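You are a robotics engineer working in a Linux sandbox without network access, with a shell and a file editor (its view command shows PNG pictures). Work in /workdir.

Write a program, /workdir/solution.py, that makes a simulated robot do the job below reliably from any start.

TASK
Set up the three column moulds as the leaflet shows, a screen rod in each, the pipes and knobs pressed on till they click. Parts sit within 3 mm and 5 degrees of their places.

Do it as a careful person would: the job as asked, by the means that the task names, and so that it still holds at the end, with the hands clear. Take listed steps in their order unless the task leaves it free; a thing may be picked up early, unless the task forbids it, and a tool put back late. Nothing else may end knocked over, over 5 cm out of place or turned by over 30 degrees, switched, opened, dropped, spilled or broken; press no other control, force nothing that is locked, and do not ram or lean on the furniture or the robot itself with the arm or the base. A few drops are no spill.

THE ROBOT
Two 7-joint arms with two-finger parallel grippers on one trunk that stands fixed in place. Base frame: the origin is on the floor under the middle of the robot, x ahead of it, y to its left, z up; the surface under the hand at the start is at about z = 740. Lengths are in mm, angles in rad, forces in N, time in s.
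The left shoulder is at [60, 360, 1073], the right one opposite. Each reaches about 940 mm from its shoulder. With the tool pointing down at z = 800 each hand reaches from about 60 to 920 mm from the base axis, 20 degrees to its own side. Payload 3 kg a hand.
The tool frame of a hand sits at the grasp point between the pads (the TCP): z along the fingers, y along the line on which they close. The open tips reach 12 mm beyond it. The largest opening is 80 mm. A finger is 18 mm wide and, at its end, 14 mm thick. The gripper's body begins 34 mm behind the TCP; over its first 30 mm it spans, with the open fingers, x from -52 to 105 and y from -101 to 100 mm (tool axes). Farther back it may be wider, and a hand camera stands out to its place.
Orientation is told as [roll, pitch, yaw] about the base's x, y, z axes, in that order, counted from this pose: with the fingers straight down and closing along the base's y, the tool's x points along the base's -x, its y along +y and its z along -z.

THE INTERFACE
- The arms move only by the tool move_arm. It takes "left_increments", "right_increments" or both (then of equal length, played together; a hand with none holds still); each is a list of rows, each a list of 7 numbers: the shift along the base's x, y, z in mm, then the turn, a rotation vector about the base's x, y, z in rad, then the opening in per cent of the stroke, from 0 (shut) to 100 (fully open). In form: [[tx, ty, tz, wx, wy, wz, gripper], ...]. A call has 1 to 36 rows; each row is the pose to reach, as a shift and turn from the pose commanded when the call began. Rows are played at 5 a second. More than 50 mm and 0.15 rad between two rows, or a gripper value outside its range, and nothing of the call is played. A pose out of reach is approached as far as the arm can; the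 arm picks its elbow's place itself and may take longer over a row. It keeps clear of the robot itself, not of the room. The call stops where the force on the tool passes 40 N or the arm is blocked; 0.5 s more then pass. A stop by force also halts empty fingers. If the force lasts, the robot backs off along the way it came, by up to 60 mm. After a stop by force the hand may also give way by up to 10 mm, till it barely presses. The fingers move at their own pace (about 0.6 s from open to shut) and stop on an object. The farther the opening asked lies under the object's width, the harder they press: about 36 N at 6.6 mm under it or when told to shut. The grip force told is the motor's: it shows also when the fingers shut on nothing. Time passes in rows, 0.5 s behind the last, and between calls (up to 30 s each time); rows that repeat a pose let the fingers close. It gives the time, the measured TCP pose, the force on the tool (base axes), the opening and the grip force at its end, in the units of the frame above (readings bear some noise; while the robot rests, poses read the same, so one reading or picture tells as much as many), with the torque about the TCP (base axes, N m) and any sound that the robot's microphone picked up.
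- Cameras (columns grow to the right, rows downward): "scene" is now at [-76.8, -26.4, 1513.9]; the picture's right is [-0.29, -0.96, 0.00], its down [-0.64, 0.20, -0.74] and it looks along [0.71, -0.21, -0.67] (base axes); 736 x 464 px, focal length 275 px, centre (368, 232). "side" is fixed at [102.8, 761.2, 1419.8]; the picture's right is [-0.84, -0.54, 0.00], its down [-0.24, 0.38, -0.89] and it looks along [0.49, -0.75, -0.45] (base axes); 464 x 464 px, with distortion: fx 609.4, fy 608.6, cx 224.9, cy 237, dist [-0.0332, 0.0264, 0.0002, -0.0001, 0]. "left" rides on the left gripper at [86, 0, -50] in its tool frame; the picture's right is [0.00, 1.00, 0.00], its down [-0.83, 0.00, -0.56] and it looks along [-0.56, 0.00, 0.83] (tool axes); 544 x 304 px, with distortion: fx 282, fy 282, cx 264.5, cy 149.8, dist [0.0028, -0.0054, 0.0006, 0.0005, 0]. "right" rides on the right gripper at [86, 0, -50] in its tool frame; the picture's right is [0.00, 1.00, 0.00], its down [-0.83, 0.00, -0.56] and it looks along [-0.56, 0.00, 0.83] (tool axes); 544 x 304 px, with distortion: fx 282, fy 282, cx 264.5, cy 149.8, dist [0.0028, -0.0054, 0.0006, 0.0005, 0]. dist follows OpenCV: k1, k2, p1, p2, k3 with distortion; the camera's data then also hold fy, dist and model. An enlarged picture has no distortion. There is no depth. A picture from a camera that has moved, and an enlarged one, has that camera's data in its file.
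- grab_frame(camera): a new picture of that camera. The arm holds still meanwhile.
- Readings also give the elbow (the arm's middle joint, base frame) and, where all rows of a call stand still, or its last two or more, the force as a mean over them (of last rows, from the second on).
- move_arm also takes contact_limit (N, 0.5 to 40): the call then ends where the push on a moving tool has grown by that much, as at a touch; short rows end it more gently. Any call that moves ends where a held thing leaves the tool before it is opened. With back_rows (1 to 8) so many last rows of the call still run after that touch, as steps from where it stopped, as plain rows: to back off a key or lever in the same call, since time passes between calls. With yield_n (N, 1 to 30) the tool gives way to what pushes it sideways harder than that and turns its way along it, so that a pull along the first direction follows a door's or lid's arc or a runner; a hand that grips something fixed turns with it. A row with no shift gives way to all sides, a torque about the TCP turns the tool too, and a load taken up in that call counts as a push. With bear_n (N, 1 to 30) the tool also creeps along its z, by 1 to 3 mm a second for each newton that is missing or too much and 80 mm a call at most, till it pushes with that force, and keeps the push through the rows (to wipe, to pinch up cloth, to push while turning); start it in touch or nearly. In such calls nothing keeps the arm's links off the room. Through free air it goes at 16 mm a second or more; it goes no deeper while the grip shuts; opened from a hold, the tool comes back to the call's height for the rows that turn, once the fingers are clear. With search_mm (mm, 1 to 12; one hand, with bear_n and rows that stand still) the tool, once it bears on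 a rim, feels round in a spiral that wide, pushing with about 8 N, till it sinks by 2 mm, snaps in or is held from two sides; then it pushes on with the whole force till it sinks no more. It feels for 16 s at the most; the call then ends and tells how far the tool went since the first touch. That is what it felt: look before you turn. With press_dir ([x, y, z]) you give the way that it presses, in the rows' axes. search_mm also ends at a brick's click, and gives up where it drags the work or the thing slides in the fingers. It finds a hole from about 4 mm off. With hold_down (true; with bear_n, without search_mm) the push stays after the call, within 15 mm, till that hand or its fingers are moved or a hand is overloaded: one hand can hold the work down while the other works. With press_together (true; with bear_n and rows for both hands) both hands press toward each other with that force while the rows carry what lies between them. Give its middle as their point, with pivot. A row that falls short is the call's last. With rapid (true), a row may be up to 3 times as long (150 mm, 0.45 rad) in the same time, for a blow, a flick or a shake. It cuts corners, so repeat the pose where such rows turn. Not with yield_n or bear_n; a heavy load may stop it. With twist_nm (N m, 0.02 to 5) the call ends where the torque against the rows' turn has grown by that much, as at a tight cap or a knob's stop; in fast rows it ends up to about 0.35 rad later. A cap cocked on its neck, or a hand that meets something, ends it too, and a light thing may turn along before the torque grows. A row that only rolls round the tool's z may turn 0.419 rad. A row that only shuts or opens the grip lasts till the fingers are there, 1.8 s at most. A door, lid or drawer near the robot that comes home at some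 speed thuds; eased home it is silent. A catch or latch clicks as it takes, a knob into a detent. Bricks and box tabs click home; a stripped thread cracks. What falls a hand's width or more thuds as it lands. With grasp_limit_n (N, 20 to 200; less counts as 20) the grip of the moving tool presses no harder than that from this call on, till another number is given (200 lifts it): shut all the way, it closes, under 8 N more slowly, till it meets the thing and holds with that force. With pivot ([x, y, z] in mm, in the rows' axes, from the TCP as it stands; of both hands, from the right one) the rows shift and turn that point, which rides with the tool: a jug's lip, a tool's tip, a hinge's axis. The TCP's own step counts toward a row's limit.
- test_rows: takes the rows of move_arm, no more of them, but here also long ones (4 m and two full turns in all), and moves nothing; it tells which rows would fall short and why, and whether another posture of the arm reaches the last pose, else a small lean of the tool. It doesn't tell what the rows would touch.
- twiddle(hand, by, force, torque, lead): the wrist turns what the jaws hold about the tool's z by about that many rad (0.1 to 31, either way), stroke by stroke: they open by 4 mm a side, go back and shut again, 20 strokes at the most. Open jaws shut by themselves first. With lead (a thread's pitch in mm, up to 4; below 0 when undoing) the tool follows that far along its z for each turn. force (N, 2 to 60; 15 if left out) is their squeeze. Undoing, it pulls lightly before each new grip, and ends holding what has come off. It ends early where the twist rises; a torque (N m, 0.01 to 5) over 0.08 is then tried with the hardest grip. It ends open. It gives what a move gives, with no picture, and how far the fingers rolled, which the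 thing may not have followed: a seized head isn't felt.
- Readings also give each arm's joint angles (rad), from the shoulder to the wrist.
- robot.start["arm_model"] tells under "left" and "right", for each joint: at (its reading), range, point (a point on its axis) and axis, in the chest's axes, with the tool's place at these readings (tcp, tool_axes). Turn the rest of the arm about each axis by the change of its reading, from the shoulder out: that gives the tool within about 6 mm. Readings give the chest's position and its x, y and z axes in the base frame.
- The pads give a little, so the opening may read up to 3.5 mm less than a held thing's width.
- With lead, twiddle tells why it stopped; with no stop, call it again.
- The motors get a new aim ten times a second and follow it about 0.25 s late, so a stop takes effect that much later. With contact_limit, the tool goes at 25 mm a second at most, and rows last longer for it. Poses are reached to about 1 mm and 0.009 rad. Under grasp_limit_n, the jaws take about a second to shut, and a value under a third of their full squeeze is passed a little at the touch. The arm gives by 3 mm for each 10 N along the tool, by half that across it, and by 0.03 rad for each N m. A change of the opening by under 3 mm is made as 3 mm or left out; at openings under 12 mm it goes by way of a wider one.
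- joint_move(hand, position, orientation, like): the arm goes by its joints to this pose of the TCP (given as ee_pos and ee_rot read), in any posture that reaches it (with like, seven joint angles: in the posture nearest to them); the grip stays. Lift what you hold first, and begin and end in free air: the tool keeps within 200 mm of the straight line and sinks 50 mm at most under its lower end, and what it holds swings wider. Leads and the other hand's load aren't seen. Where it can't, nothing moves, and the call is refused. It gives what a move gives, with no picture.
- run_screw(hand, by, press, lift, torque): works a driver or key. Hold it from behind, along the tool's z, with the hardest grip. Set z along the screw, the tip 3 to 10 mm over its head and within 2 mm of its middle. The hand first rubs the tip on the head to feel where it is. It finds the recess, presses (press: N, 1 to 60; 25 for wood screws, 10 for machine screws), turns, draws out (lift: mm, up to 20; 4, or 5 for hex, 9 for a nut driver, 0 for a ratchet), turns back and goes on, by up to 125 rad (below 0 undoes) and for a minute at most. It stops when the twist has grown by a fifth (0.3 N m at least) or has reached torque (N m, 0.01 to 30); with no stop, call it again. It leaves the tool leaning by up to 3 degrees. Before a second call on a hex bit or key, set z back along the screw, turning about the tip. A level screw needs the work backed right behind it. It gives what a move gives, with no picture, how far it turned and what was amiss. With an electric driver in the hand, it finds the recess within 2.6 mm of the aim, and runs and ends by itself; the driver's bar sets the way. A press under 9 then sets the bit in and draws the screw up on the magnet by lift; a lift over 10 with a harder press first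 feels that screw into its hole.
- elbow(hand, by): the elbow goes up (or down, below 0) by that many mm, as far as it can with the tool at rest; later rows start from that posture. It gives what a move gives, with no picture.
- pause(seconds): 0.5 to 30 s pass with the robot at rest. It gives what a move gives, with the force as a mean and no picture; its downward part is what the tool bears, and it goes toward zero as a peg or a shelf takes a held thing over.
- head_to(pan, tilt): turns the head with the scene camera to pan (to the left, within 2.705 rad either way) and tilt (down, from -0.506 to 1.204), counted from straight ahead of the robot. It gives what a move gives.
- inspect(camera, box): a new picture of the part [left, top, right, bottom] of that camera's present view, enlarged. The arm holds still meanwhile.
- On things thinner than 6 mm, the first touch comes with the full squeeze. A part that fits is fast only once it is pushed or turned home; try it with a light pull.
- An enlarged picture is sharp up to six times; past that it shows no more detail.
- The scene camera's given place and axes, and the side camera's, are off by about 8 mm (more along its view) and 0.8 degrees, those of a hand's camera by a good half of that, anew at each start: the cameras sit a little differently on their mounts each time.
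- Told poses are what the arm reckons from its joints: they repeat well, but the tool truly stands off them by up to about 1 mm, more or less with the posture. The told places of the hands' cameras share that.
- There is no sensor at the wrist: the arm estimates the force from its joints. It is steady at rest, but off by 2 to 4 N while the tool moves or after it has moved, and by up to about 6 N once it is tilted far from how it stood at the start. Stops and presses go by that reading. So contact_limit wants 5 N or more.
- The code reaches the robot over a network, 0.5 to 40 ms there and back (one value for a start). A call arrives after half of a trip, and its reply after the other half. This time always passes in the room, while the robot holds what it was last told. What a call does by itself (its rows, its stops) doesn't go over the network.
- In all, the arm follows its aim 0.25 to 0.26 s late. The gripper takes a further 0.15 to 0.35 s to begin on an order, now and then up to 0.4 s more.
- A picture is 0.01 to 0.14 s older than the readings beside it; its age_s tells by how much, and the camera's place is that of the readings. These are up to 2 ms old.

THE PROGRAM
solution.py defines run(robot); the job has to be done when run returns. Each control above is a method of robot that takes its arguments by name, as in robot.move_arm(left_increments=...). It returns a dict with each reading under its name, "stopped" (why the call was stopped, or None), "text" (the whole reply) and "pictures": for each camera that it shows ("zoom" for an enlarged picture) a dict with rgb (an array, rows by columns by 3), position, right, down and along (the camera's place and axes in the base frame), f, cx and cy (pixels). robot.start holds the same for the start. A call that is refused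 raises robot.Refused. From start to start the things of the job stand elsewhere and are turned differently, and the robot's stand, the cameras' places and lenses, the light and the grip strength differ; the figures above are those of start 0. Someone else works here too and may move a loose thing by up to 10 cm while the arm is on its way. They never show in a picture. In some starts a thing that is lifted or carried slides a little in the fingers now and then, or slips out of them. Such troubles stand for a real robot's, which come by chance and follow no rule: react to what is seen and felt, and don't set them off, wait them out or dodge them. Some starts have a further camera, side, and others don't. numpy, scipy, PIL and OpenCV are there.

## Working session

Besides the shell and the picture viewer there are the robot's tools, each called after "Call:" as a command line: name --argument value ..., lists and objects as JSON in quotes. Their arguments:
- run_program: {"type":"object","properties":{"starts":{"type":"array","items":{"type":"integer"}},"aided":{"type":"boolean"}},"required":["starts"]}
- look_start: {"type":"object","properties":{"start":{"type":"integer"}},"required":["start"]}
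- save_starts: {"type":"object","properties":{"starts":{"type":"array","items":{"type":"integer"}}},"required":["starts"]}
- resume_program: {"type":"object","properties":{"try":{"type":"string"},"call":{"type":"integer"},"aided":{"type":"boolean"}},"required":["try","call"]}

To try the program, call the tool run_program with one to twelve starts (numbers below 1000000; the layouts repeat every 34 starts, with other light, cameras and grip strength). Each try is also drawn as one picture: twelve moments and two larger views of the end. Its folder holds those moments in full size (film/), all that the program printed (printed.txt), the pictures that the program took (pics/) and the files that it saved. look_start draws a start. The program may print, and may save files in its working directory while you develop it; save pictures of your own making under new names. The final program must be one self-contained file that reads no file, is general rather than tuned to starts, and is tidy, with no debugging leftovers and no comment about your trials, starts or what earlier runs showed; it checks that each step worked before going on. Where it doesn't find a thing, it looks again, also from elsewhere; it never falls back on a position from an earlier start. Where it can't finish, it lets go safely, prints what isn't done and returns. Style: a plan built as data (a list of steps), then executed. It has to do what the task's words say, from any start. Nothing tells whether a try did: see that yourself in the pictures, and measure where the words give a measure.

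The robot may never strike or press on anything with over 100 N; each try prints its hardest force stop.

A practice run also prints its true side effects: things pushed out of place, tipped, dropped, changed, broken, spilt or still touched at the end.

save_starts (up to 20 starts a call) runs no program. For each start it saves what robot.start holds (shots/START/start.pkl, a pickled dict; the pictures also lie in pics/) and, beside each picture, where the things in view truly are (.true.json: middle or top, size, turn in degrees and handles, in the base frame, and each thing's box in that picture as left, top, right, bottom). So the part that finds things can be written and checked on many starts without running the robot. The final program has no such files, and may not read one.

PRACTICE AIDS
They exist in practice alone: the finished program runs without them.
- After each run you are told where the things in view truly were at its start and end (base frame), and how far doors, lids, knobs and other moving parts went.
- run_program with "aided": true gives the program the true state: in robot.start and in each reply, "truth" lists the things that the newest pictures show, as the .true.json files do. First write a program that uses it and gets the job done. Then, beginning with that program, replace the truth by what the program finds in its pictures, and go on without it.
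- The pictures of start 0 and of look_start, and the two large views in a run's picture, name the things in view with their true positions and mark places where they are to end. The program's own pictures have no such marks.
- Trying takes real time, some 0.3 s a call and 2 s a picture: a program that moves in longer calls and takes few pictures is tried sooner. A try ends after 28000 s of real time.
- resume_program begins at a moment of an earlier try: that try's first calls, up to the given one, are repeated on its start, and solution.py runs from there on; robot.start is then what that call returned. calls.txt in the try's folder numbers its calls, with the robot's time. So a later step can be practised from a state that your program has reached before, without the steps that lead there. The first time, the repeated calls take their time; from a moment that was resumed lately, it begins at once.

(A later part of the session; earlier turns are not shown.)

```bash
cd /workdir && cat src/e_plan.py src/f_job.py
```

```text
# ---------------------------------------------------------------- choosing grasps

# One carry: the part, taken at `source` by an arm whose tool has the pose `grip` in the part's
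# frame, and brought to `goal`, which is either its place or a free spot on the bench.
Leg = namedtuple("Leg", "cost arm thing hold grip source goal final")
LEANS = (0.0, 0.17, -0.17, 0.32, -0.32, 0.47, -0.47, 0.6, -0.6)
STEEP_LEANS = (0.67, 0.74, 0.82)
LEAN_COST, CARRY_COST, LEAST_GAP = 40.0, 45.0, 2.5


def grip_of(hold, lean):
    """The tool's pose in a standing part's frame."""
    tips = 12 * np.cos(lean) + 9 * abs(np.sin(lean))
    middle = shift(0, hold.y, hold.low + tips) @ spin(z=hold.yaw)
    return middle @ tool_pose(np.sign(lean) * hold.short, 0, 0, lean=lean)


def opening_of(hold):
    return min(hold.width + 2 * hold.gap, WIDEST)


def cheapest(legs):
    return min(filter(None, legs), key=lambda leg: leg.cost, default=None)


class Planner:
    """Finds the next carry that brings a part to its place, or nearer to it."""

    def __init__(self, bench, arms):
        self.bench, self.arms = bench, arms

    def stance(self, arm, shape, pose, hold, grip, cloud, other_end=None):
        """The cost of the best way to hold a part at a pose, and the pose turned to suit it."""
        if norm(place_of(pose) - arm.shoulder) > STRETCH + FLANGE + 100:
            return None
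        options = []
        for turn in shape.turns:
            turned = pose @ spin(z=turn)
            tool = turned @ grip
            slack, (yaw, off) = arm.slack(tool), arm.yaw(tool)
            outward = yaw - np.arctan2(*(tool[:3, 3] - arm.shoulder)[1::-1])
            swing = 0.0 if other_end is None else yaw - arm.yaw(other_end @ grip)[0]
            if slack > 1.5 and off < YAW_PLAY:
                options.append((0.4 * max(25 - slack, 0) + 2 * abs(outward) + swing ** 2, turned))
        best, near = None, cloud[norm(cloud[:, :2] - pose[:2, 3], axis=1) < 400]
        for cost, turned in sorted(options, key=lambda option: option[0]):
            if best and cost > best[0]:
                break
            gap = arm.clearance(turned @ grip, opening_of(hold), near, self.bench.floor)
            cost += 0.04 * (FAR - gap) ** 2 + 4 * max(8 - gap, 0)
            if gap > LEAST_GAP and (best is None or cost < best[0]):
                best = cost, turned
        return best

    def puts(self, shape, seat):
        """The ways to hold a part in its place, the best first."""
        cloud, legs = self.bench.cloud(), []
        holds = [hold for hold in shape.holds if hold.final]
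        for lean, arm, hold in product(LEANS, self.arms, holds):
            grip = grip_of(hold, lean)
            put = self.stance(arm, shape, seat, hold, grip, cloud)
            if put:
                cost = put[0] + LEAN_COST * abs(lean) + 3 * holds.index(hold)
                legs.append(Leg(cost, arm, None, hold, grip, None, put[1], True))
        return sorted(legs, key=lambda leg: leg.cost)

    def direct(self, thing, pose, puts):
        """The best carry from a pose on the bench straight to the part's place."""
        cloud, best = self.bench.cloud([thing]), None
        for put in puts:
            if best and put.cost > best.cost:
                break
            take = self.stance(put.arm, thing.shape, pose, put.hold, put.grip, cloud, put.goal)
            if take:
                leg = put._replace(cost=put.cost + take[0], thing=thing, source=take[1])
                best = cheapest([best, leg])
        return best

    def takes(self, thing, without=()):
        """The ways to pick a part up at all, the best first."""
        cloud, legs = self.bench.cloud((thing, *without)), []
        for lean, arm, hold in product(LEANS + STEEP_LEANS, self.arms, thing.shape.holds):
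            cost = LEAN_COST * abs(lean) + hold.short + 10 * self.arms.index(arm)
            if legs and cost > cheapest(legs).cost + 15:
                continue
            grip = grip_of(hold, lean)
            take = self.stance(arm, thing.shape, thing.pose, hold, grip, cloud)
            if take:
                legs.append(Leg(cost + take[0], arm, thing, hold, grip, take[1], None, False))
        return sorted(legs, key=lambda leg: leg.cost)

    def spots(self, thing, cloud):
        """Free poses on the bench for a part, the near and roomy ones first."""
        bench, found = self.bench, []
        foot = thing.shape.cloud[::max(1, len(thing.shape.cloud) // 80)] * (1, 1, 0)
        others, clutter = cKDTree(cloud[:, :2]), cKDTree(bench.clutter[:, :2])
        yaws = [0.0] if thing.shape.round else np.radians([0, 30, -30, 60, -60, 90])
        for x, y, yaw in product(XS[::12], YS[::12], yaws):
            pose = shift(x, y, bench.floor) @ spin(z=yaw)
            points = apply(pose, foot)
            if bench.holds(points, 20).all():
                room = min(tree.query(points[:, :2], distance_upper_bound=110)[0].min() - margin
                           for tree, margin in ((others, 0), (clutter, 25)))
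                if room > 20:
                    way = 0.1 * distance(pose, thing.pose) + 10 * abs(yaw)
                    found.append((way - min(room, 70), pose))
        return [pose for _, pose in sorted(found, key=lambda pair: pair[0])]

    def relay(self, thing, worth):
        """The best carry to a free spot, given what it costs to go on from each spot."""
        cloud, legs, onward = self.bench.cloud([thing]), [], {}
        spots = self.spots(thing, cloud)
        for take in self.takes(thing)[:6]:
            for k, spot in enumerate(spots):
                put = self.stance(take.arm, thing.shape, spot, take.hold, take.grip, cloud,
                                  take.source)
                if put and k not in onward:
                    onward[k] = worth(spot)
                if put and onward[k] is not None:
                    way = 0.03 * distance(spot, thing.pose)
                    legs.append(take._replace(cost=CARRY_COST + take.cost + put[0] + way
                                              + onward[k], goal=put[1]))
                if len(legs) >= 10:
                    break
            if legs:
                break
        return cheapest(legs)

    def clear_way(self, part):
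        """The best carry that takes another loose part out of the way of this one."""
        others = [other for other in self.bench.loose() if other is not part]

        def gap(take, other, pose):
            return take.arm.clearance(take.source @ take.grip, opening_of(take.hold),
                                      apply(pose, other.shape.cloud), self.bench.floor)

        def blockers(take):
            return [other for other in others if gap(take, other, other.pose) <= LEAST_GAP]

        takes = sorted(self.takes(part, others),
                       key=lambda take: take.cost + CARRY_COST * len(blockers(take)))
        for take in takes[:4]:
            rest = take.cost + CARRY_COST * len(blockers(take))
            best = cheapest(self.relay(other, lambda spot: rest if gap(take, other, spot) > FAR - 1
                                       else None) for other in blockers(take))
            if best:
                return best
        return None

    def next_leg(self, shape, seat):
        parts, puts = self.bench.loose(shape), self.puts(shape, seat)
        best = cheapest(self.direct(part, part.pose, puts) for part in parts)
        if not puts or best and best.cost < puts[0].cost + CARRY_COST:
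            return best
        for part in parts:
            def onward(spot):
                leg = self.direct(part, spot, puts)
                return leg and leg.cost

            best = cheapest([best, self.relay(part, onward)])
        return best or cheapest(self.clear_way(part) for part in parts)


# ---------------------------------------------------------------- the job

# A step sets one part at `y` along the base, with its foot `seat` above the base's foot. The part
# slides in over the last `entry` mm, round or into its `guide`; it is let go `drop` above its
# seat, after being pressed on if it `snaps`.
Step = namedtuple("Step", "shape y seat entry guide drop snaps")
PLAN = ([Step(BUNG, y, 8, 10, BASE, 0, False) for y in SOCKETS]
        + [Step(PIPE, y, 30, 12, BUNG, 0, True) for y in SOCKETS]
        + [Step(YOKE, 0, 90, 50, PIPE, 5, False)]
        + [Step(ROD, y, 42, 98, PIPE, 0, False) for y in SOCKETS]
        + [Step(LID, y, 132, 52, PIPE, 0, False) for y in SOCKETS]
        + [Step(KNOB, y, 172, 12, LID, 0, True) for y in SOCKETS])

# Tool poses as x, y, z, yaw and lean: in the robot's frame to park and to find the base, and from
# the base's foot to calibrate a camera and to look over the bench.
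PARKING = {"right": (500, -480, 1080), "left": (450, 430, 1100)}
LOOKOUTS = [(590, y, 1060) for y in (-320, -60, -580, 120)]
CLOSE_UPS = [(-25, -10, 220), (-35, -35, 230, 1.3), (-105, -10, 190, 0, -0.35),
             (-35, 15, 230, -1.3)]
SURVEY = [(-65, -250, 300), (-235, -270, 320), (-235, -10, 320), (-235, 250, 320),
          (-185, 430, 310), (-95, 220, 310)]
SECOND_SURVEY = [(-40, 290, 290, 0.5), (-130, 100, 270, 0.8), (-130, 0, 270, -0.8),
                 (-60, -330, 290, -0.5), (-330, -330, 300), (-330, -50, 300), (-330, 250, 300)]
LEFT_SURVEY = [(-225, 370, 310, -0.6), (-145, 350, 260, -1.2)]
IN_HAND = (4, 0.3, 2, 0.01, 0.06, 0.04)
ATTEMPTS = 6


class Job:
    def __init__(self, robot):
        self.right, self.left = self.arms = Arm(robot, "right"), Arm(robot, "left")
        self.bench = None
        self.placed = {}

    # -- getting to know the bench

    def park(self, arm):
        goal = tool_pose(*PARKING[arm.side])
        if not np.allclose(arm.aim, goal, atol=5):
            arm.travel(goal, self.bench)

    def look_from(self, arm, station, base, points=None):
        arm.travel(shift(*place_of(base.pose)) @ tool_pose(*station), self.bench, WIDEST)
        return arm.look(points)

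    def find_base(self):
        for lookout in LOOKOUTS:
            self.right.travel(tool_pose(*lookout), None, WIDEST)
            view = self.right.look()
            for pose in candidates(view, BASE, BENCH, 3):
                trial = Thing(BASE, pose)
                fit([view], [trial], [], (10, 10, 8, 0, 0, 0.05), (12, 8, 5, 3, 2, 1.5))
                if view.match(trial, []).merit > 0.3:
                    return Thing(BASE, pose)
        raise Stuck("the base plate was not found")

    def survey(self):
        """Finds the base, calibrates the right camera on it, and finds all else on the bench."""
        self.park(self.left)
        base = self.find_base()
        close = [self.look_from(self.right, station, base, base.cloud()) for station in CLOSE_UPS]
        views = [self.look_from(self.right, station, base) for station in SURVEY]
        fit(close, [base], [], (10, 10, 0, 0, 0, 0.05), (12, 10, 8, 6, 4),
            camera_spread=(8, 8, 8, 0, 0, 0))
        fit(close + views, [base], [], (3, 3, 0, 0, 0, 0.02), (4, 3, 2, 1, 0.7, 0.5, 0.5),
            camera_spread=(4, 4, 4, 0.01, 0.01, 0.01))
        self.bench = Bench(base)
        self.bench.find_edges(views)
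        self.bench.search(views)
        views += self.find_missing()
        self.bench.map_clutter(views)

    def find_missing(self):
        """Looks from one station after another till the place of every part is known."""
        bench, views = self.bench, []
        stations = sorted(SURVEY, key=lambda station: abs(
            station[1] + bench.base.pose[1, 3] - self.right.aim[1, 3])) + SECOND_SURVEY
        for station in stations:
            if not any(bench.missing(shape) for shape in KIT):
                break
            self.park(self.left)
            views.append(self.look_from(self.right, station, bench.base))
            bench.confirm(views[-1:], bench.loose())
            bench.search(views[-2:])
        return views

    def calibrate_left(self):
        """Makes the left camera agree with what the right one has found."""
        views = [self.look_from(self.left, station, self.bench.base) for station in LEFT_SURVEY]
        things = [Thing(thing.shape, thing.pose) for thing in self.bench.things
                  if thing.shape in (BASE, BUNG, PIPE)]
        fit(views, things, things, (0.7, 0.7, 0.3, 0, 0, 0.003), (12, 10, 7, 5, 3, 2, 1.5, 1),
            camera_spread=(4, 4, 4, 0.01, 0.01, 0.01))

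    # -- taking and setting down

    def sight(self, leg, things):
        """Makes sure that a part is still there, and tells the tool's pose for taking it."""
        bench, view = self.bench, leg.arm.look()
        known = len(bench.things)
        bench.confirm([view], things)
        if leg.thing in bench.things and view.match(leg.thing, bench.things).share < 0.5:
            bench.things.remove(leg.thing)
        if len(bench.things) < known:
            bench.search([view])
            raise Trouble("a part is not where it was")
        turn = wrap(heading_of(leg.thing.pose) - heading_of(leg.source), np.pi)
        source = shift(*place_of(leg.thing.pose) - place_of(leg.source)) @ leg.source
        return source @ spin(z=0.0 if leg.thing.shape.round else turn) @ leg.grip

    def fetch(self, leg):
        arm, part, bench = leg.arm, leg.thing, self.bench
        self.park(self.left if arm is self.right else self.right)
        if arm.camera.bench is None:
            self.calibrate_left()
        arm.travel(arm.cruising(leg.source @ leg.grip, bench.floor), bench, opening_of(leg.hold))
        grasp = self.sight(leg, bench.loose())
        if arm.clearance(grasp, arm.opening, bench.cloud([part]), bench.floor) < 1:
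            raise Trouble(f"there is no room for the hand at the {part.shape.name}")
        above = part.cloud()[:, 2].max() + 14 - arm.lowest(grasp)
        if above + 20 < arm.aim[2, 3] - grasp[2, 3]:
            arm.go(shift(z=above + 10) @ grasp)
            grasp = self.sight(leg, [part])
        arm.nudge(shift(z=above) @ grasp)
        if not arm.lower(arm.pose()[2, 3] - grasp[2, 3]):
            raise Trouble(f"the hand touched something on its way to the {part.shape.name}")
        if norm(place_of(arm.pose()) - place_of(grasp)) > 1.5:
            arm.nudge(grasp)
        arm.set_opening(0)
        bench.things.remove(part)
        if not arm.grips(leg.hold):
            arm.set_opening(opening_of(leg.hold))
            raise Trouble(f"the fingers missed the {part.shape.name}")
        held = inv(arm.pose()) @ grasp @ inv(leg.grip)
        held[1, 3] = inv(leg.grip)[1, 3]
        arm.load, arm.hold, arm.held = part, leg.hold, held

    def study_load(self, arm, view):
        """Measures how the part lies between the fingers."""
        part = Thing(arm.load.shape, view.tool @ arm.held)
        for widen in (1, 2.5):
            part.pose = view.tool @ arm.held
            fit([view], [part], [], np.multiply(IN_HAND, widen),
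                (4 * widen, 3 * widen, 2.5, 1.5, 0.8, 0.5, 0.4), frame=view.tool)
            if view.match(part, []).share > 0.5:
                arm.held = inv(view.tool) @ part.pose
                return part
        raise Trouble(f"the {part.shape.name} does not show between the fingers")

    def let_go(self, arm, pose):
        part = arm.load
        arm.set_opening(opening_of(arm.hold))
        part.pose, arm.load = pose, None
        self.bench.things.append(part)
        arm.go(arm.cruising(shift(z=part.cloud()[:, 2].max() + 20 - arm.lowest(arm.aim)) @ arm.aim,
                            self.bench.floor))

    def set_down(self, arm, spot):
        arm.travel(shift(z=35) @ spot @ inv(arm.held), self.bench)
        self.study_load(arm, arm.look(apply(arm.pose() @ arm.held, arm.load.shape.cloud)))
        arm.nudge(shift(z=12) @ spot @ inv(arm.held))
        arm.lower(14)
        if arm.lowest(arm.pose()) > self.bench.floor + 5:
            raise Trouble(f"the {arm.load.shape.name} touched something above the bench")
        self.let_go(arm, spot)

    # -- putting in place

    def guides(self, step):
        if step.guide is BASE:
            return [self.bench.base]
        return [thing for other, thing in self.placed.items() if other.shape is step.guide
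                and (step.shape is YOKE or other.y == step.y)]

    def take_aim(self, arm, step, seat):
        """Looks at the part and its guides together, and tells where its seat truly is."""
        guides = [Thing(guide.shape, guide.pose) for guide in self.guides(step)]
        foot = step.shape.cloud[step.shape.cloud[:, 2] < 35]
        view = arm.look(np.vstack([apply(arm.pose() @ arm.held, foot),
                                   apply(shift(z=step.entry) @ seat, foot[foot[:, 2] < 5]),
                                   apply(seat @ shift(z=step.entry * (step.guide is PIPE)),
                                         circle(32, 0))]))
        part = self.study_load(arm, view)
        others = [thing for thing in self.bench.things if thing not in self.guides(step)]
        fit([view], guides, [part, *guides, *others], (1.5, 1.5, 0.4, 0, 0, 0.002),
            (3, 2, 1.2, 0.7, 0.5, 0.4))
        moves = [apply(new.pose @ inv(old.pose), place_of(seat)) - place_of(seat)
                 for new, old in zip(guides, self.guides(step))
                 if view.match(new, [part, *guides, *others]).share > 0.5]
        return shift(*np.mean(moves or [np.zeros(3)], axis=0)) @ seat

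    def line_up(self, arm, mouth):
        """Brings the part down to just above its mouth, taking out what the readings show amiss."""
        arm.nudge(shift(z=16) @ mouth @ inv(arm.held))
        for height in (10, 6, 3):
            arm.move(*place_of(mouth) + (0, 0, height) - place_of(arm.pose() @ arm.held))

    def install(self, arm, step, seat):
        name = step.shape.name
        arm.travel(shift(z=step.entry + 26) @ seat @ inv(arm.held), self.bench)
        arm.snapped = False
        for attempt in range(4):
            goal = self.take_aim(arm, step, seat)
            self.line_up(arm, shift(z=step.entry) @ goal)

            def height():
                return (arm.pose() @ arm.held)[2, 3] - goal[2, 3]

            arm.lower(height() - (step.drop or -1.5))
            if height() < step.drop + (5 if step.snaps else 2.5):
                break
            arm.move(z=step.entry + 20 - height())
        else:
            raise Trouble(f"the {name} would not go in")
        if step.snaps:
            arm.press()
            if not arm.snapped:
                raise Trouble(f"the {name} did not click")
            arm.move(*(place_of(goal) - place_of(arm.pose() @ arm.held))[:2])
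        part = arm.load
        self.let_go(arm, seat)
        self.check_seat(arm, part, seat)
        part.seated, self.placed[step] = True, part

    def check_seat(self, arm, part, seat):
        view, trial = arm.look(part.cloud()), Thing(part.shape, seat)
        others = [thing for thing in self.bench.things if thing is not part]
        fit([view], [trial], others, (1.5, 1.5, 1, 0.02, 0.02, 0.01), (3, 2, 1.2, 0.7, 0.5))
        return trial, view.match(trial, others)

    def perform(self, step):
        seat = self.bench.base.pose @ shift(0, step.y, step.seat)
        troubles = 0
        while step not in self.placed:
            try:
                self.find_missing()
                leg = Planner(self.bench, self.arms).next_leg(step.shape, shift(z=step.drop) @ seat)
                if leg is None:
                    raise Stuck(f"no {step.shape.name} can be reached")
                self.fetch(leg)
                if leg.final:
                    self.install(leg.arm, step, shift(z=-step.drop) @ leg.goal)
                else:
                    self.set_down(leg.arm, leg.goal)
            except Trouble as trouble:
                troubles += 1
                print(f"Trying again, as {trouble}.")
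                if troubles > ATTEMPTS or any(arm.load for arm in self.arms):
                    raise Stuck(trouble)


def run(robot):
    job = Job(robot)
    try:
        job.survey()
        for step in PLAN:
            job.perform(step)
    except Stuck as stuck:
        print(f"Giving up, as {stuck}.")
    for arm in job.arms:
        job.park(arm)
```

```bash
cd /workdir && cat build.py dev/wrap.py dev/off.py dev/ed.py dev/mont.py dev/t9.py; ls runs dev shots
```

```text
"""build.py final | dev [steps=N] [state=FILE] [verbose=1] [keep=1] [extra=FILE]"""
import sys,glob,base64,zlib,re
o=dict(a.split('=') for a in sys.argv[2:])
s=''.join(open(f).read().strip('\n')+'\n\n\n' for f in sorted(glob.glob('src/[a-y]_*.py'))).rstrip('\n')+'\n'
if sys.argv[1]=='dev':
    st=base64.b64encode(zlib.compress(open(o['state'],'rb').read())).decode() if 'state' in o else None
    c0=int(re.findall(r'state_(\d+)',o['state'])[0]) if st else 0
    s+='\nSTEPS=%s; VERBOSE=%s; KEEP=%s; CALL0=%d; STATE=%r\n'%(o.get('steps'),o.get('verbose',0),o.get('keep',0),c0,st)+open('dev/wrap.py').read()
    if 'extra' in o: s+=open(o['extra']).read()
open('solution.py','w').write(s); compile(s,'solution.py','exec'); print(len(s.split('\n')),'lines')


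# ================================================================ development wrapper
import pickle, time, base64, zlib, traceback
np.set_printoptions(precision=2, suppress=True, linewidth=200)
SH = {s.name: s for s in [*KIT, BASE]}
class D: calls = 0; t = 0; truth = None; n = 0; job = None; seen = {}; shots = []
def log(*a):
    with open('log.txt', 'a') as h: print('%4d %5.0f' % (D.calls, D.t), *a, file=h)
_print = print
def print(*a, **k):
    if 'file' not in k: log('PRINT', *a)
    _print(*a, **k)
class Spy:
    def __init__(s, robot): s.r = robot; s.start = robot.start; s.Refused = robot.Refused
    def __getattr__(s, name):
        def call(**k):
            r = getattr(s.r, name)(**k); D.calls += 1; D.t = r.get('t', D.t)
            if r.get('truth'): D.truth = r['truth']
            x = [l for l in r['text'].split('\n') if l.startswith(('heard', 'stops'))]
            if (r.get('stopped') and 'by as much' not in r['stopped']) or x: log('      !', (r.get('stopped') or '')[:90], x)
            return r
        return call
def draw(v, things, others=None, window=0.6):
    im = np.uint8(v.rgb).copy(); k = 2
    im = cv2.resize(im, None, fx=k, fy=k, interpolation=cv2.INTER_CUBIC)
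    for t in things:
        e, _ = v.edges(t, window, v.cover([o for o in (things if others is None else others) if o is not t]))
        if e is None: continue
        for u, w, g in zip(v.project(e.points), e.weights, e.gaps):
            cv2.circle(im, tuple(np.int32(((u + .5) * k - .5) * 16)), 12, (0, 255, 255) if w > .25 and abs(g) < window else (255, 0, 0), -1, cv2.LINE_AA, 4)
    return cv2.rotate(im, cv2.ROTATE_180)
def save(im, tag): cv2.imwrite('v%04d_%s.jpg' % (D.calls, tag), im[..., ::-1], [cv2.IMWRITE_JPEG_QUALITY, 85])
def tdiff(t):
    c = [x for x in D.truth or [] if x['name'].split()[-1] == t.shape.name]
    if not c: return ''
    mid = apply(t.pose, (0, 0, t.shape.height / 2)); x = min(c, key=lambda x: norm(mid - x['centre']))
    return 'true%s tilt %s d=%s' % (x['centre'], x.get('tilt'), mid - x['centre'])
def patch(cls, name):
    def deco(f):
        old = getattr(cls, name)
        setattr(cls, name, lambda self, *a, **k: f(old, self, *a, **k))
    return deco
def six(p): return '%s %s' % (place_of(p), (turn_of(p) * 1000).round())
def foot(arm): return arm.pose() @ arm.held
class Pk(pickle.Pickler):
    def persistent_id(s, o):
        if isinstance(o, Shape): return o.name
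        if isinstance(o, Spy): return 'robot'
        if o is _Job: return 'class _Job'
        if isinstance(o, type) and globals().get(o.__name__) is o and o.__module__ == _Job.__module__: return 'class ' + o.__name__
def dump(o, f):
    with open(f, 'wb') as h: Pk(h).dump(o)
@patch(Job, 'survey')
def _(old, s):
    t0 = time.process_time(); old(s); b = s.bench
    log('survey cpu %.0f' % (time.process_time() - t0), 'base', six(b.base.pose), 'cam', six(s.right.camera.error), 'missing', [k.name for k in KIT if b.missing(k)])
    log(' '.join('%s%s' % (t.shape.name[0], place_of(t.pose)[:2].round(1)) for t in b.loose()))
@patch(Job, 'calibrate_left')
def _(old, s): old(s); log('left cam', six(s.left.camera.error))
@patch(Job, 'perform')
def _(old, s, step):
    keep = [(a.reply, a.wide) for a in s.arms]
    for a in s.arms:
        a.reply = {k: v for k, v in a.reply.items() if k not in ('pictures', 'truth')}; a.wide = dict(a.wide, rgb=np.zeros(a.wide['rgb'].shape, np.uint8))
    dump(s, 'state_%04d.pkl' % D.calls)
    log('== STEP', PLAN.index(step), step.shape.name, step.y); old(s, step)
@patch(Job, 'fetch')
def _(old, s, leg):
    log('fetch', leg.arm.side, leg.thing.shape.name, place_of(leg.source)[:2], 'lean %.2f' % tilt_of(leg.grip @ DOWN), 'hold', leg.hold.width, leg.hold.short, 'final' if leg.final else place_of(leg.goal)[:2], 'cost %.0f' % leg.cost)
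    old(s, leg); a = leg.arm
    log('   held', six(a.held @ leg.grip), 'w', a.reading('gripper_width'), 'grip', a.reading('gripper_force'))
@patch(Job, 'sight')
def _(old, s, leg, things):
    p = leg.thing.pose
    try: return old(s, leg, things)
    finally:
        m = D.view.match(leg.thing, s.bench.things)
        log('   sight', place_of(leg.thing.pose)[:2] - place_of(p)[:2], '%.2f %.2f' % m, tdiff(leg.thing))
        if m.share < .7 or len(things) > 1: save(draw(D.view, s.bench.things, window=1), 'sight')
@patch(Arm, 'look')
def _(old, s, points=None):
    D.view = v = old(s, points)
    if KEEP: dump((np.uint8(v.rgb), {k: x for k, x in v.__dict__.items() if k != 'rgb'}, D.job.bench and D.job.bench.things, s.load, s.held, D.truth), 'view_%04d.pkl' % D.calls)
    return v
@patch(Job, 'study_load')
def _(old, s, arm, view):
    h = arm.held
    try: part = old(s, arm, view)
    except Trouble: save(draw(view, [Thing(arm.load.shape, view.tool @ h)]), 'lost'); raise
    a, b = view.tool @ h, part.pose
    log('   inhand', place_of(b) - place_of(a), (turn_of(b @ inv(a)) * 1000).round(), '%.2f %.2f' % view.match(part, []), tdiff(part))
    D.part = part; return part
@patch(Job, 'take_aim')
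def _(old, s, arm, step, seat):
    g = old(s, arm, step, seat); d = shift(*place_of(g) - place_of(seat))
    G = [Thing(t.shape, d @ t.pose) for t in s.guides(step)]; O = [D.part, *G] + [t for t in s.bench.things if t not in s.guides(step)]
    log('   aim', place_of(d), ['%.2f %.2f' % D.view.match(t, O) for t in G]); D.goal = g
    save(draw(D.view, [D.part, *G], O), 'aim'); return g
def state(a):
    o = 'F %s' % a.reading('force')
    if a.load and getattr(D, 'goal', None) is not None and distance(foot(a), D.goal) < 20: o += ' foot %s tilt %.0f' % (place_of(foot(a)) - place_of(D.goal), 1000 * tilt_of(foot(a)))
    else: o += ' tcp %s' % place_of(a.pose())
    return o + ' w %.1f' % a.reading('gripper_width')
@patch(Job, 'line_up')
def _(old, s, arm, *a): old(s, arm, *a); log('   lined', state(arm))
@patch(Arm, 'lower')
def _(old, s, *a, **k): r = old(s, *a, **k); log('   lower', r, state(s)); return r
@patch(Arm, 'play')
def _(old, s, poses, **k):
    r = old(s, poses, **k)
    if getattr(D, 'pressing', 0): D.fs.append(round(float(s.reading('force')[2])))
    return r
@patch(Arm, 'press')
def _(old, s, *a, **k):
    D.pressing, D.fs = 1, []; r = old(s, *a, **k); D.pressing = 0; log('   press', D.fs, s.snapped, state(s)); return r
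@patch(Arm, 'grips')
def _(old, s, hold):
    r = old(s, hold)
    if not r: log('   NOGRIP', state(s))
    return r
@patch(Job, 'check_seat')
def _(old, s, arm, part, seat):
    t, m = r = old(s, arm, part, seat)
    log('   seat', place_of(t.pose) - place_of(seat), (turn_of(t.pose @ inv(seat)) * 1000).round(), '%.2f %.2f' % m, tdiff(t))
    save(draw(D.view, [t], [o for o in s.bench.things if o is not part]), 'seat'); return r
@patch(Job, 'find_missing')
def _(old, s):
    m = [k.name for k in KIT if s.bench.missing(k)]
    if m: log('   missing', m)
    r = old(s)
    if m: log('   still missing', [k.name for k in KIT if s.bench.missing(k)], 'after', len(r), 'views')
    for x in D.truth or []:
        if m and x.get('tilt', 0) > 5: log('      tilted', x['name'], x['centre'], x['tilt'])
    return r
@patch(Job, 'let_go')
def _(old, s, arm, *a):
    part = arm.load; log('   let go', state(arm)); old(s, arm, *a)
_run, _Job = run, Job
def run(robot):
    spy = Spy(robot); global Job
    class Up(pickle.Unpickler):
        def persistent_load(s, n): return spy if n == 'robot' else globals()[n[6:]] if n.startswith('class ') else SH[n]
    if STATE:
        import io
        job = Up(io.BytesIO(zlib.decompress(base64.b64decode(STATE)))).load(); D.calls = CALL0
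    else: job = _Job(spy)
    D.job = job; Job = lambda r: job
    if STATE: _Job.survey = lambda s: None
    if STEPS is not None:
        f = _Job.perform; _Job.perform = lambda s, st: f(s, st) if PLAN.index(st) < STEPS else None
    t0 = time.time()
    try: _run(spy)
    except Exception: print(traceback.format_exc())
    print('END placed', len(job.placed), 'real %.0f s' % (time.time() - t0), 'cpu %.0f' % time.process_time())
import sys,pickle,time,glob,io; sys.path.insert(0,'dev')
from mont import mont
for _f in sorted(glob.glob('src/[a-y]_*.py')): exec(compile(open(_f).read(),_f,'exec'))
np.set_printoptions(precision=2,suppress=True,linewidth=160)
SH={s.name:s for s in [*KIT,BASE]}; _Job=Job
class Up(pickle.Unpickler):
    def persistent_load(s,n): return None if n=='robot' else globals()[n[6:]] if n.startswith('class ') else SH[n]
def load(f): return Up(open(f,'rb')).load()
def view(f):
    rgb,d,things,ld,held,truth=load(f); v=View.__new__(View); v.__dict__.update(d); v.rgb=np.float32(rgb)
    v.things,v.load,v.held,v.truth=things,ld,held,truth; return v
def draw(v,things,others=None,window=0.6,k=1):
    im=cv2.resize(np.uint8(v.rgb),None,fx=k,fy=k,interpolation=cv2.INTER_CUBIC)
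    for t in things:
        e,_=v.edges(t,window,v.cover([o for o in (things if others is None else others) if o is not t]))
        if e is None: continue
        for u,w,g in zip(v.project(e.points),e.weights,e.gaps):
            cv2.circle(im,tuple(np.int32(((u+.5)*k-.5)*16)),10,(0,255,255) if w>.3 and abs(g)<window else (255,0,0),-1,cv2.LINE_AA,4)
    return cv2.rotate(im,cv2.ROTATE_180)
def six(p): return '%s %s'%(place_of(p),(turn_of(p)*1000).round())
def sub(p,*pairs):
    s=open(p).read()
    for a,b in pairs:
        assert a in s,(p,a); s=s.replace(a,b)
    open(p,'w').write(s)
def cut(p,a,b,new):
    s=open(p).read(); i=s.index(a); j=s.index(b,i+1) if b else len(s)
    open(p,'w').write(s[:i]+new+s[j:])
import pickle,sys,numpy as np,cv2
from PIL import Image
def mont(ims, cols, out, labels=None):
    h=max(i.shape[0] for i in ims); w=max(i.shape[1] for i in ims)
    rows=(len(ims)+cols-1)//cols
    M=np.zeros((rows*h,cols*w,3),np.uint8)
    for k,i in enumerate(ims):
        i=np.ascontiguousarray(i).copy()
        if labels: cv2.putText(i,str(labels[k]),(4,14),0,0.5,(255,255,0),1)
        M[k//cols*h:k//cols*h+i.shape[0],k%cols*w:k%cols*w+i.shape[1]]=i
    Image.fromarray(M).save(out)
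exec(open('dev/t1.py').read())
import json
CL=pickle.load(open('dev/clutter.pkl','rb'))
class FakeRobot: pass
def load(s):
    r=FakeRobot(); r.start=pickle.load(open(f'shots/{s}/start.pkl','rb'))
    tr={}
    for f in glob.glob(f'shots/{s}/pics/*.true.json'):
        for t in json.load(open(f))['things']: tr[(t['name'],tuple(t['centre']))]=t
    b=Bench(Thing(BASE,shift(824.5,-310,740))); b.things+=truth_things(tr.values())
    b.clutter,b.front,b.back=CL[s if s in CL and s!=3 else 10]
    return b,[Arm(r,'right'),Arm(r,'left')]
Z={BUNG:8,PIPE:30,YOKE:95,ROD:42,LID:132,KNOB:172}
if __name__=='__main__':
  for s in map(int,sys.argv[1:]):
    b,arms=load(s); P=Planner(b,arms); out=''; t0=time.time()
    for sh in Z:
        out+=' |'+sh.name
        for y in ([0] if sh is YOKE else SOCKETS):
            seat=b.base.pose@shift(0,y,Z[sh])
            for _ in range(5):
                leg=P.next_leg(sh,seat)
                if leg is None: out+=' NONE %s'%[place_of(t.pose)[:2] for t in b.loose(sh)]; b.loose(sh) and b.things.remove(b.loose(sh)[0]); break
                lean=tilt_of(leg.grip@DOWN); cl=b.cloud([leg.thing])
                g=[leg.arm.clearance(p@leg.grip,opening_of(leg.hold),cl,740) for p in (leg.source,leg.goal)]
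                out+=' %s%s%.0f/%.0f,%.0f'%('' if leg.final else '[%s %s>%s]'%(leg.arm.side[0],leg.thing.shape.name,place_of(leg.goal)[:2].astype(int)),'F' if leg.hold.width==56 and sh is BUNG else '',np.degrees(lean),*g)+('s' if leg.hold.short else '')
                leg.thing.pose=leg.goal
                if leg.final: leg.thing.seated=True; break
    print(s,'%.0fs'%(time.time()-t0),out)
dev:
cal.pkl
cal1.py
cal2.py
cal3.py
chk.py
chk2.py
clutter.pkl
ed.py
env.py
exp1.py
exp2.py
exp3.py
exp4.py
exp5.py
explib.py
geo.py
he.pkl
mont.py
off.py
prof.py
shp.py
stats1.py
stats2.py
stats3.py
t1.py
t10.py
t11.py
t12.py
t13.py
t14.py
t2.py
t3.py
t4.py
t5.py
t6.py
t7.py
t8.py
t9.py
wrap.py
x0.npy

runs:
002_start1
003_start0
004_start0
005_start0
006_start1
006_start10
006_start11
006_start14
006_start2
006_start3
006_start4
006_start6
007_start0
008_start0
009_start0
010_start0
010_start1
010_start2
010_start3
011_start0
011_start1
011_start4
011_start5
011_start6
011_start7
011_start8
011_start9

shots:
0
1
10
11
12
13
14
15
16
17
18
19
2
3
4
5
6
7
8
9
```

```bash
cd /workdir && ls runs/011_start0 | head -40; cat runs/011_start0/log.txt | cut -c1-220 | head -120; cat dev/t1.py
```

```text
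calls.txt
film
film.png
log.txt
pics
printed.txt
solution.py
state_0023.pkl
state_0040.pkl
state_0062.pkl
state_0099.pkl
state_0121.pkl
state_0143.pkl
state_0166.pkl
state_0183.pkl
state_0198.pkl
state_0213.pkl
state_0228.pkl
state_0245.pkl
state_0262.pkl
state_0279.pkl
state_0300.pkl
state_0321.pkl
v0025_sight.jpg
v0032_aim.jpg
v0040_seat.jpg
v0042_sight.jpg
v0044_sight.jpg
v0047_sight.jpg
v0054_aim.jpg
v0062_seat.jpg
v0069_sight.jpg
v0084_sight.jpg
v0091_aim.jpg
v0099_seat.jpg
v0101_sight.jpg
v0108_aim.jpg
v0121_seat.jpg
v0123_sight.jpg
v0130_aim.jpg
  23    28 survey cpu 9 base [ 824.11 -309.9   740.  ] [0. 0. 0.] cam [ 1.83  4.86 -3.95] [-0.  3. -5.] missing []
  23    28 p[640.1 -86.7] p[ 726.6 -109.6] p[ 846.5 -106.6] r[ 814.5 -512. ] r[ 726.6 -517.8] r[ 630.8 -514.5] y[ 691.1 -325.1] b[736.3 -22.8] b[618.2  34.9] b[883.9  37.9] l[ 639.9 -611.6] l[ 752.8 -613.7] l[ 829.2 -625
  23    28 == STEP 0 bung 80.0
  23    28 fetch right bung [618.16  34.9 ] lean 0.32 hold 44 0.0 final cost 33
  25    40    sight [ 0.05 -0.29] 0.94 0.97 true[619.0, 35.0, 757.0] tilt 0 d=[-0.79 -0.39  0.  ]
  27    42    sight [-0.68 -0.07] 1.00 1.00 true[619.0, 35.0, 757.0] tilt 0 d=[-1.47 -0.46  0.  ]
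  29    45    lower True F [0.5 0.6 0.8] tcp [617.3   34.63 778.1 ] w 62.2
  30    46    held [-0.29 -0.    0.07] [-2.  1. -5.] w 42.5 grip 35.9
  32    52    inhand [0.38 0.32 0.42] [-5.  2.  5.] 0.64 1.00 true[825.0, -230.0, 801.0] tilt 0 d=[-0.87  0.35  0.22]
  32    52    aim [0.34 0.31 0.32] ['0.49 0.97']
  36    56    lined F [0.7 1.5 0.1] foot [ 0.1   0.39 13.01] tilt 4 w 42.5
  37    57    lower True F [ 1.7 -0.8  1.9] foot [-0.3  -0.01  0.41] tilt 1 w 42.5
  37    57    let go F [ 1.7 -0.8  1.9] foot [-0.3  -0.01  0.41] tilt 1 w 42.5
  40    61    seat [ 0.52 -0.14  0.45] [-0.  2.  0.] 0.98 1.00 true[825.0, -230.0, 765.0] tilt 0 d=[-0.36 -0.04  0.45]
  40    61 == STEP 1 bung 0.0
  40    61 fetch right bung [735.9  -22.72] lean 0.47 hold 44 0.0 final cost 56
  42    65    sight [0.34 0.43] 1.00 1.00 true[737.0, -23.0, 757.0] tilt 0 d=[-0.76  0.71  0.  ]
  44    68    sight [0. 0.] 0.90 0.00 true[681.0, -9.0, 757.0] tilt 0 d=[ 55.24 -13.29   0.  ]
  44    68 PRINT Trying again, as a part is not where it was.
  44    68 fetch right bung [680.67  -8.6 ] lean 0.17 hold 44 0.0 final cost 42
  47    77    sight [-0.36 -0.78] 1.00 0.98 true[681.0, -9.0, 757.0] tilt 0 d=[-0.69 -0.39  0.  ]
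  49    79    sight [-0.44 -0.25] 1.00 0.98 true[681.0, -9.0, 757.0] tilt 0 d=[-1.13 -0.64  0.  ]
  51    82    lower True F [-0.1  0.2  0.7] tcp [680.    -9.17 777.  ] w 62.5
  52    83    held [-0.61  0.18 -0.35] [ 4.  5. -6.] w 42.5 grip 35.7
  54    90    inhand [0.53 0.06 0.2 ] [-0. -4.  2.] 0.58 1.00 true[825.0, -310.0, 801.0] tilt 0 d=[-0.8 -0.1 -0.2]
  54    90    aim [0.14 0.09 0.15] ['0.42 0.97']
  58    94    lined F [ 1.8 -0.3 -1.5] foot [-0.08  0.19 12.54] tilt 4 w 42.5
  59    95    lower True F [ 1.5 -2.   1.6] foot [ 0.84 -0.25  0.24] tilt 1 w 42.5
  59    95    let go F [ 1.5 -2.   1.6] foot [ 0.84 -0.25  0.24] tilt 1 w 42.5
  62    99    seat [ 0.79 -0.18  0.65] [ 1.  3. -0.] 1.00 1.00 true[826.0, -310.0, 765.0] tilt 0 d=[-1.05 -0.09  0.65]
  62    99 == STEP 2 bung -80.0
  62    99 fetch left bung [884.29  38.09] lean 0.67 hold 44 0.0 [600.  80.] cost 155
  67   109 left cam [-7.13 -0.21  2.63] [ 3. -3. -5.]
  69   114    sight [ 0.61 -0.82] 1.00 1.00 true[885.0, 38.0, 757.0] tilt 0 d=[-0.11 -0.73  0.  ]
  71   116    sight [-0.55  0.81] 0.95 1.00 true[885.0, 38.0, 757.0] tilt 0 d=[-0.65  0.08  0.  ]
  73   118    lower True F [-1.2  3.3 -2.9] tcp [884.3  38.1 779.5] w 62.2
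  74   120    held [0.13 0.   0.24] [ 2.  1. -3.] w 42.5 grip 36.2
  76   125    inhand [-1.13  1.5  -0.84] [ 43.  10. -46.] 0.60 1.00 true[601.0, 81.0, 792.0] tilt 0 d=[-1.48  0.02 -0.66]
  79   128    lower True F [-1.1  3.6  2.8] tcp [599.9  79.5 779.8] w 42.5
  79   128    let go F [-1.1  3.6  2.8] tcp [599.9  79.5 779.8] w 42.5
  81   132 fetch right bung [600.  80.] lean 0.32 hold 44 0.0 final cost 31
  84   142    sight [-0.28 -1.38] 0.93 0.98 true[601.0, 78.0, 757.0] tilt 0 d=[-1.28  0.62  0.  ]
  86   144    sight [ 0.16 -0.1 ] 1.00 0.99 true[601.0, 78.0, 757.0] tilt 0 d=[-1.12  0.53  0.  ]
  88   147    lower True F [1.1 0.1 1.8] tcp [599.5   78.73 778.1 ] w 62.5
  89   148    held [-0.33 -0.    0.09] [2. 9. 5.] w 42.5 grip 35.6
  91   155    inhand [-0.29  0.27  0.7 ] [ 0. -0. -1.] 0.64 1.00 true[825.0, -390.0, 801.0] tilt 0 d=[-1.21  0.16  1.01]
  91   155    aim [-0.24  0.11  0.39] ['0.44 0.98']
  95   158    lined F [-1.   0.7 -0.7] foot [ 0.39 -0.28 13.02] tilt 2 w 42.5
  96   159    lower True F [-0.4  1.4  3.1] foot [ 0.54 -0.03  0.12] tilt 1 w 42.5
  96   159    let go F [-0.4  1.4  3.1] foot [ 0.54 -0.03  0.12] tilt 1 w 42.5
  99   163    seat [0.41 0.53 0.54] [ 1.  1. -0.] 0.99 1.00 true[826.0, -390.0, 765.0] tilt 0 d=[-1.44  0.6   0.54]
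  99   163 == STEP 3 pipe 80.0
  99   163 fetch right pipe [ 726.89 -109.62] lean 0.00 hold 50 0.0 final cost 2
 101   166    sight [-0.3   0.21] 0.98 0.92 true[727.0, -110.0, 795.0] tilt 0 d=[-0.41  0.59  0.  ]
 103   167    sight [-0.01 -0.35] 0.97 0.89 true[727.0, -110.0, 795.0] tilt 0 d=[-0.42  0.24  0.  ]
 105   171    lower True F [2.3 0.5 1. ] tcp [ 727.   -109.27  836.3 ] w 68.5
 106   172    held [0.61 0.   0.5 ] [ 0.  0. -0.] w 49.2 grip 36.1
 108   177    inhand [-0.29 -0.23  1.5 ] [-2.  5. -3.] 0.34 1.00 true[824.0, -230.0, 863.0] tilt 0 d=[-0.33 -0.13  2.  ]
 108   177    aim [0.49 0.03 0.1 ] ['0.57 0.96']
 112   181    lined F [0.9 1.4 0.2] foot [ 0.23  0.03 14.7 ] tilt 3 w 49.2
 114   183    lower True F [0.  1.1 8.1] foot [ 0.24 -0.37  2.5 ] tilt 2 w 49.2
 116   185       !  ['heard: snap']
 117   186    press [14, 19, 5] True F [0.  1.8 4.7] foot [1.27 0.72 1.2 ] tilt 7 w 49.2
 118   186    let go F [2.  2.4 2.2] foot [ 0.24 -0.14  1.4 ] tilt 10 w 49.2
 121   189    seat [-0.24 -1.    0.48] [-0.  2. -1.] 0.90 0.89 true[825.0, -231.0, 825.0] tilt 0 d=[-1.03  0.1   0.48]
 121   189 == STEP 4 pipe 0.0
 121   189 fetch right pipe [640.3  -86.44] lean 0.00 hold 50 0.0 final cost 3
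 123   191    sight [-0.27 -0.28] 1.00 0.95 true[641.0, -87.0, 795.0] tilt 0 d=[-0.97  0.28  0.  ]
 125   193    sight [ 0.13 -0.22] 1.00 0.95 true[641.0, -87.0, 795.0] tilt 0 d=[-0.84  0.06  0.  ]
 127   196    lower True F [1.3 0.5 0.8] tcp [640.9  -86.87 835.8 ] w 68.5
 128   198    held [ 0.65 -0.19 -0.2 ] [-2. -2. -1.] w 48.5 grip 36.4
 130   203    inhand [-0.28 -0.11  1.42] [ 1.  4. -2.] 0.36 0.99 true[825.0, -310.0, 863.0] tilt 0 d=[-0.81 -0.27  1.32]
 130   203    aim [ 1.06 -0.09  0.09] ['0.59 0.99']
 134   207    lined F [ 0.5 -0.6  0.9] foot [-0.61 -0.35 15.63] tilt 4 w 48.5
 135   208    lower True F [-0.2  0.3  6.8] foot [ 0.24 -0.13  2.43] tilt 5 w 48.5
 138   211       !  ['heard: snap']
 139   212    press [13, 19, 25, 3] True F [-0.2  0.   2.9] foot [0.59 0.51 1.23] tilt 10 w 48.5
 140   213    let go F [2.2 0.5 2. ] foot [0.31 0.02 1.23] tilt 9 w 48.5
 143   216    seat [ 0.48 -1.09  0.47] [-1.  2. -1.] 0.86 0.89 true[825.0, -311.0, 825.0] tilt 0 d=[-0.28  0.04  0.47]
 143   216 == STEP 5 pipe -80.0
 143   216 fetch right pipe [ 846.43 -106.4 ] lean 0.17 hold 50 0.0 final cost 15
 145   218    sight [ 0.36 -0.56] 0.93 0.85 true[847.0, -107.0, 795.0] tilt 0 d=[-0.21  0.04  0.  ]
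 147   219    sight [-0.05 -0.2 ] 0.89 0.80 true[847.0, -107.0, 795.0] tilt 0 d=[-0.26 -0.17  0.  ]
 149   222    lower True F [0.7 0.  0.6] tcp [ 846.4  -107.17  837.4 ] w 67.3
 150   223    held [-0.22 -0.19 -0.01] [-3. -2. -6.] w 49.2 grip 36.0
 152   228    inhand [-0.1   0.12  1.21] [-5.  7. -2.] 0.29 0.93 true[825.0, -390.0, 862.0] tilt 0 d=[-0.72  0.14  2.01]
 152   228    aim [0.89 0.42 0.13] ['0.52 0.96']
 156   232    lined F [-1.  -0.5  0. ] foot [ 0.28 -0.5  14.39] tilt 6 w 49.2
 158   234    lower True F [-1.5  1.7  7.9] foot [ 0.48 -0.49  2.29] tilt 4 w 49.2
 161   237       !  ['heard: snap']
 162   238    press [13, 18, 25, 2] True F [1.5 1.5 2.4] foot [1.63 0.03 1.5 ] tilt 7 w 49.2
 163   239    let go F [2.5 1.8 2.4] foot [-0.24 -0.44  1.6 ] tilt 7 w 49.2
 166   242    seat [-0.37 -0.54  0.58] [4. 1. 1.] 0.74 0.83 true[824.0, -391.0, 825.0] tilt 0 d=[-0.21  0.35  0.58]
 166   242 == STEP 6 yoke 0
 166   242 fetch right yoke [ 691.65 -325.2 ] lean 0.00 hold 66 0.0 final cost 93
 168   244    sight [-0.17  1.05] 0.73 0.70 true[692.0, -325.0, 745.0] tilt 0 d=[-0.51  0.85  0.  ]
 170   246    sight [0.12 0.37] 0.66 0.84 true[692.0, -325.0, 745.0] tilt 0 d=[-0.4   1.23  0.  ]
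 172   249    lower True F [1.  0.4 1.7] tcp [ 691.7  -324.07  753.9 ] w 79.9
 173   250    held [-0.3  -0.06 -0.7 ] [-4.  2. -3.] w 63.6 grip 35.7
 175   253    inhand [ 0.46 -0.61  0.84] [-2. -3.  3.] 0.33 0.97 true[825.0, -311.0, 911.0] tilt 0 d=[-0.8   0.58  0.45]
 175   253    aim [ 0.3  -0.24  0.21] ['0.22 1.00', '0.38 0.62', '0.37 0.58']
 179   257    lined F [-0.7  0.4  0.5] foot [-0.03 -0.87 52.64] tilt 4 w 63.6
 180   259    lower True F [ 1.  -0.9 -0.4] foot [ 0.17 -0.25  5.34] tilt 2 w 63.6
 180   259    let go F [ 1.  -0.9 -0.4] foot [ 0.17 -0.25  5.34] tilt 2 w 63.6
 183   262    seat [ 1.2  -0.38  0.18] [ 1.  0. -3.] 0.13 0.96 true[825.0, -311.0, 835.0] tilt 0 d=[0.31 0.72 0.18]
 183   262 == STEP 7 rod 80.0
 183   262 fetch right rod [ 629.18 -521.31] lean 0.00 hold 6 0.0 final cost 20
 185   266    sight [2.2  6.99] 1.00 1.00 true[631.0, -514.0, 811.0] tilt 0 d=[ 0.38 -0.32  0.  ]
 187   270    lower True F [ 1.   0.3 -0.4] tcp [ 631.4  -513.87  858.1 ] w 30.0
 188   272    held [-0.07 -0.35  0.  ] [-3.  0.  1.] w 5.2 grip 35.9
 190   276    inhand [-0.66 -0.32  0.54] [-3. 12.  1.] 1.00 0.98 true[823.0, -229.0, 977.0] tilt 0 d=[ 1.1  -0.67  1.03]
 190   276    aim [-0.08 -1.11  0.25] ['0.42 0.95']
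 194   280    lined F [ 1.7 -0.2  0.8] foot [  0.23   0.31 100.6 ] tilt 5 w 5.2
 195   284    lower True F [0.1 0.6 3.4] foot [ 0.2  -0.22  0.3 ] tilt 4 w 5.2
 195   284    let go F [0.1 0.6 3.4] foot [ 0.2  -0.22  0.3 ] tilt 4 w 5.2
 198   287    seat [ 0.09 -0.77  0.06] [6. 1. 0.] 0.00 0.00 true[825.0, -231.0, 853.0] tilt 0 d=[-0.72 -0.07  0.06]
 198   287 == STEP 8 rod 0.0
 198   287 fetch right rod [ 728.84 -517.9 ] lean 0.00 hold 6 0.0 final cost 20
 200   290    sight [-2.1  0.5] 1.00 1.00 true[727.0, -518.0, 811.0] tilt 0 d=[-0.26  0.6   0.  ]
 202   294    lower True F [-0.3  0.7  1.6] tcp [ 727.1  -516.87  858.3 ] w 30.3
import sys,pickle,time,glob; sys.path.insert(0,'dev')
from mont import mont
for _f in sorted(glob.glob('src/[a-y]_*.py')): exec(compile(open(_f).read(),_f,'exec'))
np.set_printoptions(precision=2,suppress=True,linewidth=160)
def T(q):
    t=np.eye(4); t[:3,:3]=q['R']; t[:3,3]=q['p']; return t
def mkview(cam,q,w=80): return View(cam,q['pic'],T(q),w)
def draw(v,things,k=1,others=None,window=1):
    im=cv2.resize(np.uint8(v.rgb),None,fx=k,fy=k,interpolation=cv2.INTER_CUBIC)
    for t in things:
        e,_=v.edges(t,window,v.cover([o for o in (things if others is None else others) if o is not t]))
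        if e is None: continue
        for u,w,g in zip(v.project(e.points),e.weights,e.gaps):
            cv2.circle(im,tuple(np.int32(((u+.5)*k-.5)*16)),8,(0,255,255) if w>.25 and abs(g)<window else (255,0,0),-1,cv2.LINE_AA,4)
    for f in v.fingers:
        p=v.project(f); cv2.polylines(im,[np.int32(p[hull_of(p)]*k)],True,(255,255,0))
    return cv2.rotate(im,cv2.ROTATE_180)
SH={s.name:s for s in KIT}
def truth_things(tr):
    out=[]
    for t in tr:
        s=SH[t['name'].split()[-1]]
        out.append(Thing(s,shift(*t['centre'][:2],t['foot_top_z'][0])@spin(z=wrap(np.radians(t['yaw']+90),np.pi) if s is YOKE else 0)))
    return out
def topmap(b,extra=()):
    im=np.full((*CELLS.shape[:2],3),60,np.uint8); im[b.holds(CELLS)]=(110,120,130)
    P=np.vstack([b.cloud(),*extra]); P=P[np.argsort(P[:,2])]
    col=cv2.applyColorMap(np.uint8(np.clip((P[:,2]-740)/200,0,1)*255)[:,None],cv2.COLORMAP_JET)[:,0,::-1]
    for p,c in zip(P,col): cv2.circle(im,(int((p[1]-YS[0])/CELL),int((p[0]-XS[0])/CELL)),1,c.tolist(),-1)
    return cv2.rotate(im,cv2.ROTATE_180)
```

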